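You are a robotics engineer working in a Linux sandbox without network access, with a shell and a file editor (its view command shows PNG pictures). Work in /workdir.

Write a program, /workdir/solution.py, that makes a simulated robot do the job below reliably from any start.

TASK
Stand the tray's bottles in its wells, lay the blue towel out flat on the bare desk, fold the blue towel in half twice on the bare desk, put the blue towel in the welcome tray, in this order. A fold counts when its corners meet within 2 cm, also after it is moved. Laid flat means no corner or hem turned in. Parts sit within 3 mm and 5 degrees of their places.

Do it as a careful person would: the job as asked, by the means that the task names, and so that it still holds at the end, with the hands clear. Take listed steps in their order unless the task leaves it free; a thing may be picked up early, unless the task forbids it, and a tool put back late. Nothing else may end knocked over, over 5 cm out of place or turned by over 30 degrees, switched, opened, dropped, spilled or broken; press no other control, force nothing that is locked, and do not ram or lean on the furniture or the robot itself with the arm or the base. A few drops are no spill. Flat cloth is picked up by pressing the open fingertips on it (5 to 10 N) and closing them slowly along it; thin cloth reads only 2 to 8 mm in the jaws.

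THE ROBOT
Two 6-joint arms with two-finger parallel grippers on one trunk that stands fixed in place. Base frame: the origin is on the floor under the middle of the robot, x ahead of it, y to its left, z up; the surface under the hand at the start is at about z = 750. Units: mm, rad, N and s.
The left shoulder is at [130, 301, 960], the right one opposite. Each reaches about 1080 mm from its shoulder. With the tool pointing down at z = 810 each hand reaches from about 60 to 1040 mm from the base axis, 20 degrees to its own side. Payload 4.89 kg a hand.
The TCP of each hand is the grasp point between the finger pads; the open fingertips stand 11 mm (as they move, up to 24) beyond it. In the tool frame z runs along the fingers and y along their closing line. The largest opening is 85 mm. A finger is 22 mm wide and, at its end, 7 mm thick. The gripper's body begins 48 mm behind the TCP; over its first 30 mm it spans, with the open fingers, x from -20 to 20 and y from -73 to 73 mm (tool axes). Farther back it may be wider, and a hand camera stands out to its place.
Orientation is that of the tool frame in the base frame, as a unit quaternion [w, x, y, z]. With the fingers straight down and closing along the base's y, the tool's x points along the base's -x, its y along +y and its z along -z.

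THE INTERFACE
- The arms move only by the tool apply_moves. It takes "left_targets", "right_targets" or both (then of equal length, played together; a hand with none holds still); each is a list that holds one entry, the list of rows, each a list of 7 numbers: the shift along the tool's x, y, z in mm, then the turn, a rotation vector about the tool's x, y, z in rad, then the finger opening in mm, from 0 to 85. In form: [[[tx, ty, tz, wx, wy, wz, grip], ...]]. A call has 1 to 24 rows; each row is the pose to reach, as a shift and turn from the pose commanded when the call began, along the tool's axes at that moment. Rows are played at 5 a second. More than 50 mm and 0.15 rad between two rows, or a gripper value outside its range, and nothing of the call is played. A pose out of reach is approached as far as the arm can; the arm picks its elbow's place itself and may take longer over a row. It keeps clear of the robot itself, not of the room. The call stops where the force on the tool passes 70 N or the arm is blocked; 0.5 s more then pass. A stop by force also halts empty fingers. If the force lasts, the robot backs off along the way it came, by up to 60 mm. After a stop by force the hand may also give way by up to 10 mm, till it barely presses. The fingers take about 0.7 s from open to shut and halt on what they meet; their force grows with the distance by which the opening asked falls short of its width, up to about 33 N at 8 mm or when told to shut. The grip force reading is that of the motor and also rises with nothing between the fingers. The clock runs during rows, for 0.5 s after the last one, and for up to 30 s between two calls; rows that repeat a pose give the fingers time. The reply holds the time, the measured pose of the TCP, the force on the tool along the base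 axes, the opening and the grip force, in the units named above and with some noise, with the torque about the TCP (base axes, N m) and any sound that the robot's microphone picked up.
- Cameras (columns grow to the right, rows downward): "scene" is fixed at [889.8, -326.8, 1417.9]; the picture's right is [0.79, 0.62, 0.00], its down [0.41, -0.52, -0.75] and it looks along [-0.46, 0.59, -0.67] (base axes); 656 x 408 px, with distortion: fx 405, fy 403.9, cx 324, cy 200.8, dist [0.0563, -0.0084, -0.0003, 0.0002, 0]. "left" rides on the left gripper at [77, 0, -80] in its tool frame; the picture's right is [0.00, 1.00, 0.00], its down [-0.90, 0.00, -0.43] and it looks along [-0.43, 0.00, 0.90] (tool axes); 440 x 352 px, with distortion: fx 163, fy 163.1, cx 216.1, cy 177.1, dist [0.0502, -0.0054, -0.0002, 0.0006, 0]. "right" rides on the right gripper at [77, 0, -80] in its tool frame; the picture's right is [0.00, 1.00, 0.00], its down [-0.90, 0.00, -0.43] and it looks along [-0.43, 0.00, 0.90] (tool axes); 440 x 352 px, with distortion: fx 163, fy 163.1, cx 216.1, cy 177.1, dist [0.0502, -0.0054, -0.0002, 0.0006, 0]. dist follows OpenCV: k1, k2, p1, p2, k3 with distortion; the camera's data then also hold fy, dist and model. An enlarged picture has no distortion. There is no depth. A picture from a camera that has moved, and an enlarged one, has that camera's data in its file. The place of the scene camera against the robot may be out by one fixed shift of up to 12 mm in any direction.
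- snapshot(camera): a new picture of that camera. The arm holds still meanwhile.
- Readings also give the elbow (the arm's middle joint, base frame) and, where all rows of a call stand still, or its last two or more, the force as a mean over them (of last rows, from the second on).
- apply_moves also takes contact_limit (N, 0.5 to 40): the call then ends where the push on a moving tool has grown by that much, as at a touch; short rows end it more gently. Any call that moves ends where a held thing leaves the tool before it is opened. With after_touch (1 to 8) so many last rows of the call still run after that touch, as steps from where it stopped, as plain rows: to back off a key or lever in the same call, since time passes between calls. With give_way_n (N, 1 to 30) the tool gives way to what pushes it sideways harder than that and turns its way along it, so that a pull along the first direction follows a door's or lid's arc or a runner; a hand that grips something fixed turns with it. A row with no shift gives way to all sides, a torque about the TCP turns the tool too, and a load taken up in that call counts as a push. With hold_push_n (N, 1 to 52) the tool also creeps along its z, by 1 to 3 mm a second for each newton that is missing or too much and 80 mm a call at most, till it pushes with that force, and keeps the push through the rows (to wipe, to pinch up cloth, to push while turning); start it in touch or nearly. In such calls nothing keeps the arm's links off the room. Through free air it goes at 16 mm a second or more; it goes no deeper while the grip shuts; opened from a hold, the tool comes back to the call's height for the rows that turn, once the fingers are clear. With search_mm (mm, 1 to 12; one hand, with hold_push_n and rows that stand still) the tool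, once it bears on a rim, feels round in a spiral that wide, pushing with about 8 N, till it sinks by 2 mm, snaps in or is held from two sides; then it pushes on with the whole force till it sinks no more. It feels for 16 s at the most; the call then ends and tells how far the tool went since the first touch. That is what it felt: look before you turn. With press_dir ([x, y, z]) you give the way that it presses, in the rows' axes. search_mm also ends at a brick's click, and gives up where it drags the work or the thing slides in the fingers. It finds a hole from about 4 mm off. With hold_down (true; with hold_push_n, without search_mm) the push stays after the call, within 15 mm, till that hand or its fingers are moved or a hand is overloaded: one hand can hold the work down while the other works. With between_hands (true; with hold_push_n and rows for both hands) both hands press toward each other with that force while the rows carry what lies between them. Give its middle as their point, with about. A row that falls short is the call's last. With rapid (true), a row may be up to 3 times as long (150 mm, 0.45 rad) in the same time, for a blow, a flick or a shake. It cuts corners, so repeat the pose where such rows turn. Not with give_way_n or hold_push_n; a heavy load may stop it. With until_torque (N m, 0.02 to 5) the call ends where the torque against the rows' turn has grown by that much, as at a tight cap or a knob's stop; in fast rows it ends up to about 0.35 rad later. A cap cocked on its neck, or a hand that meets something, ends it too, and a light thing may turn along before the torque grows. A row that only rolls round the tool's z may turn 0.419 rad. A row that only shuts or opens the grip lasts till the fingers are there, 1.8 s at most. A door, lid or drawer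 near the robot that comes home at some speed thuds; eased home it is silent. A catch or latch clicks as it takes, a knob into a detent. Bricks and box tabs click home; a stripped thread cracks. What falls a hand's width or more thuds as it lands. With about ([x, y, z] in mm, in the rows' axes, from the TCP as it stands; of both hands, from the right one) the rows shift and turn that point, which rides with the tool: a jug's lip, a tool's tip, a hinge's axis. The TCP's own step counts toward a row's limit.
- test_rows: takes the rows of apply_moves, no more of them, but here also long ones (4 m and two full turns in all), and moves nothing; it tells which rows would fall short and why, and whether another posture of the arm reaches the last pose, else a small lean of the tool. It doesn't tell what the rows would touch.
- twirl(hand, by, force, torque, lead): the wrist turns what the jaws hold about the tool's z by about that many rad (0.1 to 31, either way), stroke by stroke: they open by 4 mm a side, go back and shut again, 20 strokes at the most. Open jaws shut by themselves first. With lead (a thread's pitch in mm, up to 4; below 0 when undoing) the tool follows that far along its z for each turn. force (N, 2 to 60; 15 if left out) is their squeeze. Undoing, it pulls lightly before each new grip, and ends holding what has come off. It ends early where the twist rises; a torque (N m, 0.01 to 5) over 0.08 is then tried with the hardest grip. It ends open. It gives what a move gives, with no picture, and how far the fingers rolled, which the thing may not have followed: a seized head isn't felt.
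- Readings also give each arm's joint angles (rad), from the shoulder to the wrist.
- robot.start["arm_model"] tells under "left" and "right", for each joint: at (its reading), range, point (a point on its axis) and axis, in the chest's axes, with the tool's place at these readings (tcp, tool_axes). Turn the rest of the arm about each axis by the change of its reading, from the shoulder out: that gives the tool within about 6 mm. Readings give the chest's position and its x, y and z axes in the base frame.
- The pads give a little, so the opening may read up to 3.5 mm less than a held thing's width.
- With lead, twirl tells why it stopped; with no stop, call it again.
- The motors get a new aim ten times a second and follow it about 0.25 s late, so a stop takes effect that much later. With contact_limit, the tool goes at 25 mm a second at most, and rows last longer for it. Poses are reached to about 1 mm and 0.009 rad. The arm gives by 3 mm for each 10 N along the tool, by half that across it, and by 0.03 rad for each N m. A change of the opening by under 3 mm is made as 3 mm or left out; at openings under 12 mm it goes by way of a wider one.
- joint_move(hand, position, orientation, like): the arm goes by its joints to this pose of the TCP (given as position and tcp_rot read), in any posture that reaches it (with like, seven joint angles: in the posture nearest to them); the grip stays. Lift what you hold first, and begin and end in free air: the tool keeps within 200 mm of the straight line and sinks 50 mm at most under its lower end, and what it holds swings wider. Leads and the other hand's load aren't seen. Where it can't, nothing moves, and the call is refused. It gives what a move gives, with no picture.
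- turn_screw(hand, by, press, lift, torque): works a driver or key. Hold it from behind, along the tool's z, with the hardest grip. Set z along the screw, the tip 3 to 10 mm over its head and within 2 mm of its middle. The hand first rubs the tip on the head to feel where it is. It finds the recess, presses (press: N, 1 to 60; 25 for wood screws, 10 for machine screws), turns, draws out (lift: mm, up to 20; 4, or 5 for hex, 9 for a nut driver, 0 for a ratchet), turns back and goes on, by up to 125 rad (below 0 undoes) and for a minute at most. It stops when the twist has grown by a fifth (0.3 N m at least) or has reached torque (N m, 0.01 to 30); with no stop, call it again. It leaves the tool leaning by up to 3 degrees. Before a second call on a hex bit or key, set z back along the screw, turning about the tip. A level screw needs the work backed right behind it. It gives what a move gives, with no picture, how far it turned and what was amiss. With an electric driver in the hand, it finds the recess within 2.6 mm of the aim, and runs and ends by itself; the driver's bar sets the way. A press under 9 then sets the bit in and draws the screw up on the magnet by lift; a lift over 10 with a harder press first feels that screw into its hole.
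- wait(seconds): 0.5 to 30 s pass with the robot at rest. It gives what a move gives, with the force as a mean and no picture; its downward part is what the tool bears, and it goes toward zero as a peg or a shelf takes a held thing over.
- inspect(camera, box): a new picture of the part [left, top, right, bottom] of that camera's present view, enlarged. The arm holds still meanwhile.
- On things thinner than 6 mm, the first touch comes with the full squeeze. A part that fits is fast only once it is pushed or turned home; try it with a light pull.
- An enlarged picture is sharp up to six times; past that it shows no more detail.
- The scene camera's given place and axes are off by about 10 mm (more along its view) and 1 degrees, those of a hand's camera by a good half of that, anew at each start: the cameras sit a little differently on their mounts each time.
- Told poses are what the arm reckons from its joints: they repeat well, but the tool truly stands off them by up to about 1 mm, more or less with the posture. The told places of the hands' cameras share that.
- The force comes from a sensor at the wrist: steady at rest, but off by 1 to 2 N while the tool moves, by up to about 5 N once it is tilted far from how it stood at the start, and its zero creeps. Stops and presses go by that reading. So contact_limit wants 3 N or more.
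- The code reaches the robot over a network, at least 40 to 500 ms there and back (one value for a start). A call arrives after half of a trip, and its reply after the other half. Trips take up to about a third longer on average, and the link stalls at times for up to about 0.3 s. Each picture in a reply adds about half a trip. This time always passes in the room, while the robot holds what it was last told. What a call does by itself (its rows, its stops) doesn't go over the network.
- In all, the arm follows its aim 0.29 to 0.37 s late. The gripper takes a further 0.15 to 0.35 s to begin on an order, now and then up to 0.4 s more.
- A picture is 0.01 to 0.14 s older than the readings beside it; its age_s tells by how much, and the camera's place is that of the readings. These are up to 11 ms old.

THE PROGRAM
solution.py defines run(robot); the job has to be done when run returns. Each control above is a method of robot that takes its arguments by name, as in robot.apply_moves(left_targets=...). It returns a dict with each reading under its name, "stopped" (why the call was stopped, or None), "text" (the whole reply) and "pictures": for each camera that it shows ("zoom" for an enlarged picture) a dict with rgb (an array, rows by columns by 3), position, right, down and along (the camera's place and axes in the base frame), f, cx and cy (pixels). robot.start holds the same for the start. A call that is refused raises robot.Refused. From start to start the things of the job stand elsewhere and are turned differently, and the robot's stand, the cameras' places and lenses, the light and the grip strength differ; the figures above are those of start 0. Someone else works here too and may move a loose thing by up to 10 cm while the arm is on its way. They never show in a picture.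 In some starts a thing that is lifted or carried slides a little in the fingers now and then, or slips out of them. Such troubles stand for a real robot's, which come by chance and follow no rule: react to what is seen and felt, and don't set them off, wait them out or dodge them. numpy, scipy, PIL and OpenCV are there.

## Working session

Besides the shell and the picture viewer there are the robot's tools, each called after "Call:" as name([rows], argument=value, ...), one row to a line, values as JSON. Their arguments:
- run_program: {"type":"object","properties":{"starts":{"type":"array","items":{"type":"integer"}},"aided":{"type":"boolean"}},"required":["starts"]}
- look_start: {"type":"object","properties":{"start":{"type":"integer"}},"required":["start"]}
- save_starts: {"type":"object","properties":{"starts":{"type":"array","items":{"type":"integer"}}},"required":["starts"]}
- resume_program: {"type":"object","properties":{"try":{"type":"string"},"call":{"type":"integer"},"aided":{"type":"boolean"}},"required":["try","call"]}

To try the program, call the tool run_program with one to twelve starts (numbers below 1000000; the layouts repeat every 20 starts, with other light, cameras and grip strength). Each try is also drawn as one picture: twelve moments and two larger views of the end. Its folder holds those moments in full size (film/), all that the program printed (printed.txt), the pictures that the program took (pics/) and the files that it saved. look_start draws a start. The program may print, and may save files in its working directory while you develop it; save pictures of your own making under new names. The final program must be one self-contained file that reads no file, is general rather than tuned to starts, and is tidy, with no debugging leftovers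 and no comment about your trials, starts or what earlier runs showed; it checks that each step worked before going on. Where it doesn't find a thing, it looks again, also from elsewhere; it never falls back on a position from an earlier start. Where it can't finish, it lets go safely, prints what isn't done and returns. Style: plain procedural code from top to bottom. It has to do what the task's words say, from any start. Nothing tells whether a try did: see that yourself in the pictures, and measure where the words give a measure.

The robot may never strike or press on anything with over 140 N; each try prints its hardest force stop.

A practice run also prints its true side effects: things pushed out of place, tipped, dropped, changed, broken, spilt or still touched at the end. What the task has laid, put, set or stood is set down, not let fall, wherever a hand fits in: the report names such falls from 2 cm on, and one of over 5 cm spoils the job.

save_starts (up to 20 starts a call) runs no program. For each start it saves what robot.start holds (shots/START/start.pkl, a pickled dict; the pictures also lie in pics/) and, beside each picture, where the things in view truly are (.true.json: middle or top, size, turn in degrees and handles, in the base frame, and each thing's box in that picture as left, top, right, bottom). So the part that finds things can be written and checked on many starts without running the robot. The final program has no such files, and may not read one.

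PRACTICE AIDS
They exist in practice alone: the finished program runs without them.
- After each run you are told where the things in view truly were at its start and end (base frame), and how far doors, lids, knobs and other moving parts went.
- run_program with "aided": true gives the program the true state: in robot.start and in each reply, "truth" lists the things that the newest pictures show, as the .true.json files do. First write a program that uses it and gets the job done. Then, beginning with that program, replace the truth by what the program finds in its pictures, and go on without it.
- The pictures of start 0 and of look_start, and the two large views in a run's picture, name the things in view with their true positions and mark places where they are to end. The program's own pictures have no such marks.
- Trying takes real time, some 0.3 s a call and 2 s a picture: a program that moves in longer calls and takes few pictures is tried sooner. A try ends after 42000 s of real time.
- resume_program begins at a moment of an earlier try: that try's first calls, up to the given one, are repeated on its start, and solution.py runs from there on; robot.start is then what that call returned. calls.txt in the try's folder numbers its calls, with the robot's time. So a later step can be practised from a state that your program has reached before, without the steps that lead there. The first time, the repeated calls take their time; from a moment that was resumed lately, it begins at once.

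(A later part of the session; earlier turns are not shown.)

```bash
cd /workdir && cat src/g_fold.py src/h_run.py; cat dev/b.sh dev/hooks.py
```

```text
# ---------------------------------------------------------------- folding, and into the tray

def midline_poses(outline):
    """Poses that pinch the towel at the middles of its short sides; None unless it lies flat along the bare desk."""
    if not (lies_flat(outline) and on_bare_desk(outline)):
        return None
    corners = as_rectangle(outline)[0]
    a, b = (corners[0] + corners[3]) / 2, (corners[1] + corners[2]) / 2
    along = unit(b - a)
    return pair_poses(a + 18 * along + [CREEP, 0], b - 18 * along + [CREEP, 0], 36) if abs(along[1]) > 0.9 else None


def fold_frame(outline, way):
    """The middle of the folded towel, its long axis that points about this way, and its length."""
    corners = as_rectangle(outline)[0]
    along = unit(corners[1] + corners[2] - corners[0] - corners[3])
    axes = np.c_[along, across(along)] * np.sign(along @ way)
    local = (outline - corners.mean(0)) @ axes
    ends, sides = local[np.abs(local[:, 1]) < 30, 0], local[np.abs(local[:, 0]) < 30, 1]
    return corners.mean(0) + axes @ [ends.max() + ends.min(), sides.max() + sides.min()] / 2, axes[:, 0], np.ptp(ends)


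def check_size(outline, long, short, leeway, trouble):
    """Raises this trouble unless the outline fills a rectangle of about this size."""
    sides = sorted(cv2.minAreaRect(outline.astype(np.float32))[1], reverse=True)
    log("size", np.round(sides), round(area(outline) / long / short, 2))  # dev
    if np.abs(np.subtract(sides, (long, short))).max() > leeway or area(outline) < 0.88 * long * short:
        raise Trouble(trouble)


def first_fold():
    """Lifts the towel by its midline, so that its halves hang together, and lays them down to one side."""
    poses = midline_poses(survey())
    if not poses:
        raise Trouble("the towel no longer lies flat")
    pinch(poses, 36)
    span = norm(fingertips("left")[:2] - fingertips("right")[:2])
    lift(HANDS, DESK + 170)
    end = on_desk(75, 45)
    lay_down({"right": end, "left": end + [0, span]}, toward(np.pi), 133)
    let_go(HANDS, 36, toward(np.pi))


def trail(tip, way, end, axis):
    """The (point, way) steps that draw a folded towel from tip to end, so that it swings in behind and lies along the axis."""
    steps, drag = [], tip - 120 * way
    while (end - tip) @ axis > 8 and len(steps) < 70:
        aim = end - max((end - drag) @ axis - 220, 0) * axis
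        tip = tip + 16 * toward(heading(way) + np.clip(3 * wrap(heading(aim - drag) - heading(way)), -1.3, 1.3))
        way = unit(tip - drag)
        drag = tip - 120 * way
        steps.append((tip, way))
    return steps


def slanted(h, tip, way, lean):
    """The pose with the shut fingertips at this point and the hand leaning ahead along the way, its jaws closing along it."""
    R = down(heading(way) + SIDE[h] * np.pi / 2, lean, heading(-way))
    return tip - tip_length(0) * R[:, 2], R


def draw(h, steps, lean):
    """Draws the held fold through (point, way) steps, the hand leaning ahead this much, or as far as there is room."""
    leans = [next((less for less in np.arange(lean, -0.7, -0.05) if fits(h, *slanted(h, *step, less))), None) for step in steps]
    if None in leans:
        raise Trouble("there is no room for the hand on the towel's way")
    leans = [min(other + 0.08 * abs(i - j) for j, other in enumerate(leans)) for i in range(len(leans))]
    log("leans", np.round(leans[::3], 2).tolist())  # dev
    travel({h: [(*slanted(h, *step, lean), None) for step, lean in zip(steps, leans)]}, speed=120)
    check_held([h])


def sweep_shut(p, R, width, side):
    """Rows that shut the left hand's jaws while the finger on this side stays where it is."""
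    openings = np.r_[width, np.linspace(width, 0, 13), 0, 0]
    return [(p + side * (width - max(opening, 7)) / 2 * R[:, 1], R, opening) for opening in openings]


def second_fold():
    """Pinches both layers at the right end, and lays that end on the left one."""
    outline = survey(on_desk(140, 225), DESK + 7)
    dev_strip(outline)  # dev
    check_size(outline, TOWEL_LONG, TOWEL_SHORT / 2, 14, "the first fold is askew")
    first, last = far_corners(outline)
    way = unit(last - first)
    start, end = first + 56 * way + 58 * across(way), last - 64 * way + 54 * across(way)
    R = down(heading(way) - np.pi / 2, 0.12, heading(way))
    p = at(start, DESK + 10) - tip_length(62) * R[:, 2] - 31 * R[:, 1]
    hover({"left": (p, R)}, 62)
    move("left", p + 15 * UP)
    touch_down("left", p[2] - 10)
    play({"left": sweep_shut(hand["left"]["p"], R, 62, 1)}, hold_push_n=7, press_dir=(-R[2]).tolist())
    log("pinch", hands())  # dev
    if hand["left"]["opening"] < 6:
        raise Trouble("the jaws did not catch both layers")
    lean = next((lean for lean in (0.3, 0.2, 0.1) if fits("left", *slanted("left", at(end + 10 * way, DESK + 27), -way, -lean))), 0)
    arc = [slanted("left", at(start + part * (end - start), DESK + z), -way, -lean * part) + (None,)
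           for part, z in ((0.08, 50), (0.25, 105), (0.5, 140), (0.8, 84), (1, 27))]
    travel({"left": arc}, speed=100, rest=1)
    log("hold", hands())  # dev
    move("left", grip=40, rest=3)
    move("left", *slanted("left", at(end + 65 * way, DESK + 27), -way, 0.25 - lean), speed=60)


def hem_corner(outline, way):
    """The far corner at the end that this way points to."""
    return outline[np.argmax(outline @ (way - across(way)))]


def look_at_hems(target):
    """A slanted close-up of the folded towel's corner."""
    views = [(yaw, lean) for lean in (-0.28, -0.2, -0.12, 0) for yaw in (-2.0, -1.8, -1.6)]
    return look_at("left", target, 190, 62, *next((view for view in views if fits("left", *view_pose(target, 190, *view))), views[-1]))


def top_corner(pic, corner, way, z):
    """The top layer's corner: slanted rays from within the towel meet its border first, which is followed till it turns or ends."""
    alongs, sides = np.arange(-75, 25, 0.33)[:, None, None], np.arange(26, -50, -0.33)[:, None]
    rays = corner + alongs * way + (sides - alongs / 2) * across(way)
    size = pic["f"] / norm(pic["position"] - at(corner, z))
    sharpness = size * gaussian_gradient_magnitude(np.log(channels(pic)[2] + 8), 0.5 * size, mode="nearest")
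    edges = (sample(pic, sharpness, at(rays, z)) > 0.11) & in_view(pic, at(rays, z), 4)
    edges[-1] = True
    first = median_filter(edges.argmax(0), 15, mode="nearest")
    count = np.r_[first[3:] - first[:-3] > 9, True].argmax() + 1
    dev_border(rays[first, np.arange(len(first))], count, sharpness)  # dev
    return hem_corner(rays[np.minimum(first[:count] + 5, len(rays) - 1), np.arange(count)], way)


def draw_top_layer(corner, way, shift, deeper):
    """Pinches the top layer's end beside this corner of it, shifts it, and pats it down."""
    R = down(heading(way) - np.pi / 2)
    p = at(corner - 10 * way + 40 * across(way), DESK + 17.5 - deeper + tip_length(40))
    hover({"left": (p, R)}, 40)
    move("left", p, speed=60)
    play({"left": [(q + (tip_length(opening) - tip_length(40)) * UP, R, opening) for q, _, opening in sweep_shut(p, R, 40, -1)]})
    log("top layer", hands(), D["last"]["left_force"])  # dev
    p = hand["left"]["p"]
    travel({"left": [(p + at(part * shift, z), None, None) for part, z in ((0, 25), (1, 25), (1, 4))]}, speed=60)
    move("left", grip=40, rest=3)
    pat = corner + shift - 14 * way + 18 * across(way)
    travel({"left": [(p + at(shift + 20 * way, 20), None, None), (at(pat, 840), None, None), (at(pat, 815), None, 0)]}, speed=80, rest=3)
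    touch_down("left", DESK + 20, 12)


def upright(p, way):
    """The left hand pointing down with its jaws across the way, its camera on the side where there is room."""
    R = down(heading(way) - np.pi)
    return R if fits("left", p, R) else down(heading(way))


def pat_corner(corner, way, floor):
    """Presses the tip of the top layer, which tends to stand up, onto the others."""
    spots = [at(corner + out * (0.7 * way - across(way)), floor + 20 + tip_length(0)) for out in (0, 5)]
    R = upright(spots[-1] - 10 * UP, way)
    hover({"left": (spots[0], R)}, 0)
    for spot in spots:
        while not room_for_fingers(spot[:2], R, 0) and norm(spot[:2] - corner) < 15:
            spot = spot - at(way, 0)
        travel({"left": [rise("left", spot[2] + 15), (spot + 15 * UP, None, None)]}, speed=100)
        touch_down("left", floor + 15, 14)


def stroke_top_layer(corner, way, shift, deeper):
    """Rests both open fingers lightly on the top layer, and slides it over the others, which the tray's wall holds back."""
    p = at(corner - 25 * way + 44 * across(way), TRAY_FLOOR + 15 + tip_length(50))
    R = upright(p + at(shift, 0), way)
    hover({"left": (p, R)}, 50)
    move("left", p + 25 * UP)
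    touch_down("left", TRAY_FLOOR + 10, 3)
    move("left", hand["left"]["p"] + (2 - deeper) * UP, rest=2)
    move("left", hand["left"]["p"] + at(shift, 0), speed=40, rest=2)
    log("stroked", hands(), D["last"]["left_force"])  # dev


def bring_corners_together(outline, floor, shift_top_layer, gain):
    """Brings the top layer up to the corner of the others: it runs round the outside of the fold, and so lags behind."""
    way = fold_frame(outline, toward(np.pi / 2))[1]
    corner, gap, deeper = hem_corner(outline, way), np.inf, 0.0
    for attempt in range(14):
        pic = look_at_hems(at(corner - 20 * way + 15 * across(way), floor + 20))
        log("CV", "desk" if floor == DESK else "tray", D["n"] - 1, *np.round(corner, 1), *np.round(way, 4), floor + 20)  # dev
        seen = towel_outline(pic, floor + 4, 8)
        if seen is None or norm(hem_corner(seen, way) - corner) > 32:
            raise Moved("the towel is no longer where it was")
        corner = hem_corner(seen, way)
        world["outline"] = outline + corner - hem_corner(outline, way)
        top = top_corner(pic, corner, way, floor + 26)
        shift = corner + 4 * across(way) - top
        dev_stack(corner, top, way, floor)  # dev
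        if norm(shift) < np.interp(attempt, [4, 10], [7.5, 16]):
            return pat_corner(top, way, floor)
        if norm(shift) > gap - 3:
            deeper = min(deeper + 0.8, 1.6)
        gap = norm(shift)
        shift_top_layer(top, way, shift * min(gain, 25 / gap), deeper)
    raise Trouble("the towel's corners do not meet")


def folded_on_desk():
    outline = survey(on_desk(140, 320), DESK + 12)
    fold_report("FOLD2", outline, toward(-np.pi / 2))  # dev
    check_size(outline, TOWEL_LONG / 2, TOWEL_SHORT / 2, 18, "the second fold is askew")
    return outline


def even_out_on_desk():
    bring_corners_together(folded_on_desk(), DESK, draw_top_layer, 1.0)


def take_by_fold(h, fold, way):
    """Slides one finger of the slanted hand under the last fold, and grips it."""
    for lean in (0.87, 0.77, 0.67):
        R = slanted(h, np.zeros(3), way, lean)[1]
        lower_tip = tip_length(44) * R[:, 2] - 29 * R[:, 1] * np.sign(R[2, 1])
        start = at(fold + 24 * way, DESK + 1.5) - lower_tip
        if fits(h, start + 75 * UP, R) and fits(h, start + 8 * UP, R):
            break
    else:
        raise Trouble("the folded towel lies out of reach")
    hover({h: (start, R)}, 44)
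    move(h, start + 15 * UP)
    touch_down(h, start[2] - 6)
    move(h, hand[h]["p"] + 2 * UP)
    move(h, hand[h]["p"] - at(30 * way, 0), speed=40)
    move(h, grip=0, rest=2)
    log("fold gripped", hands(), towel_truth())  # dev
    check_held([h])


def put_in_tray():
    """Draws the towel by its fold over the tray's rim, and high over the bottles if they stand in its way."""
    axis = world["tray"]["axis"]
    inward = -axis * np.sign(axis[1])
    heights = ([0, 15, 55, 290, 400], [41, 65, 135, 135, 40]) if inward @ axis > 0 else ([0, 30, 290, 330], [41, 55, 55, 28])
    middle, way, length = fold_frame(folded_on_desk(), inward)
    take_by_fold("left", middle + length / 2 * way, way)
    end = compartment() + 72 * inward
    steps = trail(fingertips("left")[:2], way, end, inward)[:-1] + [(end, inward)]
    draw("left", [(at(tip, DESK + np.interp((end - tip) @ inward, *heights)), way) for tip, way in steps], 0.87)
    move("left", grip=28, rest=3)
    along = hand["left"]["R"][:, 2]
    move("left", *slanted("left", fingertips("left") - 60 * along, inward, min(np.arccos(-along[2]), 0.55)), speed=80)
    travel({"left": [rise("left", 950)]})


def folded_in_tray():
    outline = survey(compartment(), TRAY_FLOOR + 12)
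    fold_report("TRAY", outline, toward(-np.pi / 2))  # dev
    log("in tray", ((as_rectangle(outline)[0] - compartment()) @ tray_axes()).round().tolist())  # dev
    check_size(outline, TOWEL_LONG / 2, TOWEL_SHORT / 2, 30, "the towel has come unfolded")
    if np.any(np.abs((outline - compartment()) @ tray_axes()) > COMPARTMENT_HALF + 6):
        raise Trouble("the towel lies on the tray's rim")
    return outline


def even_out_in_tray():
    bring_corners_together(folded_in_tray(), TRAY_FLOOR, stroke_top_layer, 1.3)
    folded_in_tray()


# ---------------------------------------------------------------- the job

def look_around():
    park("left")
    find_tray(calibrate())
    park("right")
    find_desk()


def run(robot):
    world["robot"] = robot
    read(robot.start)
    for h in HANDS:
        hand[h]["grip"] = 85
    tasks = ["stand the bottles in the wells", "lay the towel out flat", "fold the towel twice", "put the towel in the tray"]
    steps = [(0, look_around), (0, stand_bottles), (1, lay_out_flat), (2, first_fold), (2, second_fold), (2, even_out_on_desk),
             (3, stand_bottles), (3, put_in_tray), (3, stand_bottles), (3, even_out_in_tray)]
    done, troubles = 0, 0
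    done = dev_begin(robot)  # dev
    while done < len(steps) and troubles < 8:
        try:
            log("===", steps[done][1].__name__, D["n"] - 1)  # dev
            steps[done][1]()
            done += 1
        except Trouble as trouble:
            print("Setback:", trouble)
            log("SETBACK", trouble, hands())  # dev
            put_towel_down()
            troubles += 1
            troubles += D.get("impatience", 0) * (not isinstance(trouble, Moved))  # dev
            done = done if isinstance(trouble, Moved) else min(done, 2)
    route({h: [rise(h, 1000)] for h in HANDS})
    print("Done." if done == len(steps) else "Not done: " + ", ".join(tasks[steps[done][0]:]))
#!/bin/bash
# dev/b.sh "params" [extra files]
cd /workdir; echo -e "\nP = dict($1)" > /tmp/p.py; shift
dev/mk.sh src/*.py dev/hooks.py dev/folds.py /tmp/p.py "$@"


import pickle, time
D = {"n": 0, "log": open("log.txt", "w"), "t": 0}

def log(*a):
    D["log"].write(f"{D['t']:.0f} " + " ".join(str(x) for x in a) + "\n"); D["log"].flush()

def rel(P):
    P = np.array(P, float)
    P[..., 0] -= world.get("front", 0); P[..., 1] -= world.get("tray_end", 0)
    return str(P.round().astype(int).tolist()).replace(" ", "")

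def dev_read(reply):
    D["n"] += 1
    D["t"] = reply.get("t", D["t"])
    if reply.get("truth"):
        D["truth"] = reply["truth"]
    if reply.get("stopped") and "changed by as much" not in reply["stopped"]:
        log("STOP", reply["stopped"][:150], hands())
    D["last"] = reply

def hands():
    return " ".join(f"{h[0]}{rel(hand[h]['p'])}o={hand[h]['opening']}" for h in HANDS)

def dev_keep(h, pic):
    pickle.dump((pic, D.get("truth"), {h: dict(hand[h]) for h in HANDS}, {k: v for k, v in world.items() if k != "robot"}), open(f"{D['n'] - 1:03d}_{h[0]}.pkl", "wb"))

def truth(name):
    return [t for t in D.get("truth", []) if t["name"] == name]

def towel_truth():
    t = truth("blue towel")
    if not t: return ""
    c = np.array(t[0]['own_corners'])
    d = norm(c[:, None] - c)
    extra = f" SPREAD {d.max():.0f}" if d.max() < 80 else f" PAIRS {np.sort(d, 1)[:, 1].max():.0f}" if np.sort(d, 1)[:, 1].max() < 50 else ""
    return f"open {t[0]['lies_open']} top {t[0]['top_z']:.0f} {rel(c)}{extra}"

def tray_truth(wells, bottles):
    T = [t for t in truth("welcome tray") if "centre" in t]
    out = ""
    if T:
        a = np.radians(T[0]["yaw"]); c = np.array(T[0]["centre"][:2]) + 132 * toward(a)
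        out += f"wellerr {(wells.mean(0) - c).round(1)}"
        W = [c + k * 63 * across(toward(a)) for k in (-1, 0, 1)]
        for t in truth("mouthwash bottle"):
            p = np.array(t["centre"][:2])
            e = min([b - p for b in bottles], key=norm).round() if bottles else None
            out += f" | z{t['centre'][2]:.0f} t{t['tilt']} w{min(norm(w - p) for w in W):.0f}"
    return out

def held_truth():
    T = truth("mouthwash bottle")
    if not T: return ""
    b = min(T, key=lambda t: norm(np.array(t["centre"][:2]) - hand["right"]["p"][:2]))
    return f"held {(np.array(b['centre']) - hand['right']['p']).round()} tilt {b['tilt']}"

def fold_report(tag, outline, way):
    middle, along, length = fold_frame(outline, way)
    local = (outline - middle) @ np.c_[along, across(along)]
    widths = [round(np.ptp(local[np.abs(local[:, 0] - s * (length / 2 - 25)) < 10, 1])) for s in (-1, 0, 1)]
    extra = ""
    if truth("blue towel"):
        c = np.array(truth("blue towel")[0]["own_corners"]); c = c[np.argsort(c[:, 2])]
        l = (c[:, :2] - middle) @ np.c_[along, across(along)]
        if tag == "FOLD1":
            ends = [l[l[:, 0] * s > 0] for s in (-1, 1)]
            extra = "top-bottom " + " ".join(str((e[-1] - e[0]).round().astype(int).tolist()) for e in ends if len(e))
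        else:
            d = l - l.mean(0)
            extra = f"along {d[:, 0].round().astype(int).tolist()} across {d[:, 1].round().astype(int).tolist()} XY {norm(l[:, None] - l).max():.0f} 3D {norm(c[:, None] - c).max():.0f}"
        extra += f" z {(c[:, 2] - 750).astype(int).tolist()}"
    log(tag, f"call {D['n'] - 1} len {length:.0f} widths {widths} sides {as_rectangle(outline)[1].round().astype(int).tolist()} area {area(outline) / TOWEL_LONG / TOWEL_SHORT:.3f}", extra)

def dev_border(*a):
    D["border"] = a
```

```bash
cd /workdir && cat dev/folds.py dev/l.sh dev/mk.sh dev/sub.py dev/lib.py dev/sv.py dev/mp.py; ls; ls tries 2>/dev/null | tail -30
```

```text
def cview(tag, corner, way, z, yaw):
    look_at("left", at(corner - 15 * way - [15, 0], z), 190, 55, yaw, -0.28)
    log("CV", tag, D["n"] - 1, *np.round(corner, 1), *np.round(way, 4), z)

def dev_strip(outline):
    fold_report("FOLD1", outline, toward(np.pi / 2))
    if P.get("f1"):
        first, last = far_corners(outline)
        way = unit(last - first)
        cview("f1r", first, -way, DESK + 8, 2.2)
        cview("f1l", last, way, DESK + 8, -2.0)

def dev_stack(base, top, way, floor):
    A = np.c_[way, across(way)]
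    out = ""
    if truth("blue towel"):
        c = np.array(truth("blue towel")[0]["own_corners"]); c = c[np.argsort(c[:, 2])]
        out = f"true {((c[:, :2] - base) @ A).round().astype(int).tolist()} z {(c[:, 2] - floor).round().astype(int).tolist()} XY {norm(c[:, None, :2] - c[:, :2]).max():.0f} 3D {norm(c[:, None] - c).max():.0f}"
    log("STACK", ((top - base) @ A).round().astype(int).tolist(), out)

def dev_begin(robot):
    D["impatience"] = P.get("impatience", 0)
    if not P.get("pkl"):
        return 0
    p = np.array(robot.start["left_position"]); q = np.array(robot.start["right_position"])
    def d(f):
        hd = pickle.load(open(f, "rb"))[2]
        return norm(hd["left"]["p"] - p) + norm(hd["right"]["p"] - q)
    pic, tr, hd, w = pickle.load(open(min(["/workdir/runs/" + f for f in P["pkl"].split()], key=d), "rb"))
    world.update(w)
    for h in HANDS:
        hand[h]["grip"] = 85 if hand[h]["opening"] > 20 else 0
        hand[h]["fix"] = hd[h]["fix"]
    return P["step"]
#!/bin/bash
cd /workdir; for d in runs/$1*; do echo "## $d"; sed -n "/${2:-.}/,\$p" $d/log.txt | grep -v " still \| survey \| CV \| leans \| taut\|flat?\| lag \| size \| hold \| tray \[[0-9]\|=== stand" | sed 's/sides \[[^]]*\] //; s/ r\[[^ ]*o=85.[0-9]//' | cut -c1-${3:-150} | grep -v "pinch.*r\["; done
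#!/bin/bash
cd /workdir; cat "$@" > solution.py; python3 -m py_compile solution.py && echo built
def sub(f,a,b):
    f='/workdir/'+f; s=open(f).read(); assert s.count(a)>=1,(f,a); open(f,'w').write(s.replace(a,b))
def swap(f,start,end,new):
    f='/workdir/'+f; s=open(f).read(); a=s.index(start); b=s.index(end,a+1) if end else len(s); open(f,'w').write(s[:a]+new+s[b:])
def redef(f,new):
    import re
    name=re.match(r'def (\w+)\(',new).group(1)
    f='/workdir/src/'+f; s=open(f).read(); a=s.index('def '+name+'(')
    m=re.search(r'\n\n\n',s[a:]); b=a+m.start()+1 if m else len(s)
    open(f,'w').write(s[:a]+new+s[b:])
import os,sys,glob,pickle,numpy as np,cv2
sys.path.insert(0,'/workdir/dev')
os.chdir('/tmp')
exec(''.join(open(f).read() for f in sorted(glob.glob('/workdir/src/*.py'))+['/workdir/dev/hooks.py']))
os.chdir('/workdir')
from lay import lay
np.set_printoptions(precision=1,suppress=True,linewidth=200)
def load(f): return pickle.load(open(f,'rb'))
def set_layout(s):
    f,Y0,w,tr,cs,d=lay(s)
    u = toward(np.radians(tr["yaw"])); v = across(u) * np.sign(across(u)[0])
    note_tray(np.array([tr["centre"][:2] + 132 * u + k * 63 * v for k in (-1, 0, 1)]), -u)
    world.update(front=d[0] - 225, wall=d[1] + 642)
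# top-down rectified views of survey pictures with outline, tips and true corners
import sys
exec(open('/workdir/dev/lib.py').read())
def rect(f,res=1.6):
    pic,tr,hd,w=load(f); world.update(w)
    X,Y=np.meshgrid(np.arange(440,-60,-res),np.arange(540,-110,-res),indexing='ij')
    G=at(np.stack([X+w['front'],Y+w['tray_end']],-1),DESK+6)
    uv=project(pic,G).astype(np.float32)
    im=cv2.remap(pic['rgb'],uv[...,0],uv[...,1],cv2.INTER_LINEAR)[...,::-1].copy()
    im=np.clip(im.astype(float)*1.5,0,255).astype(np.uint8)
    px=lambda p:(int((540-(p[1]-w['tray_end']))/res),int((440-(p[0]-w['front']))/res))
    o=towel_outline(pic,DESK+4)
    if o is not None:
        for t in tips(o): cv2.circle(im,px(t['point']),4,(0,255,0) if t['square'] else (0,160,255),1)
    for t in tr or []:
        if 'own_corners' in t:
            for i,c in enumerate(t['own_corners']): cv2.putText(im,str(i),px(on_level(pic,project(pic,np.array(c)),DESK+6)),0,0.45,(0,0,255),1)
    cv2.putText(im,f.split('/')[-2].replace('start','')+'/'+f.split('/')[-1][:3],(2,12),0,0.45,(0,255,255),1)
    return im
if __name__=='__main__':
    out,cols=sys.argv[1],int(sys.argv[2]); ims=[rect(f) for f in sys.argv[3:]]
    while len(ims)%cols: ims.append(ims[0]*0)
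    cv2.imwrite(out,np.vstack([np.hstack(ims[i:i+cols]) for i in range(0,len(ims),cols)]))
import sys,pickle,cv2,glob
sys.path.insert(0,'/workdir/dev')
from montage import montage
out,cols,scale=sys.argv[1],int(sys.argv[2]),float(sys.argv[3])
ims=[];lab=[]
for f in sys.argv[4:]:
    if f.endswith('.pkl'):
        pic=pickle.load(open(f,'rb'))[0]; im=pic['rgb'][...,::-1].copy()
        if pic['down'][2]>0.3: im=im[::-1,::-1].copy()
    else: im=cv2.imread(f)
    ims.append(im); lab.append(f.split('start')[-1].replace('pics/','')[:-4])
montage(ims,cols,out,scale,lab)
__pycache__
dev
pics
runs
shots
solution.py
src
start0
view
```

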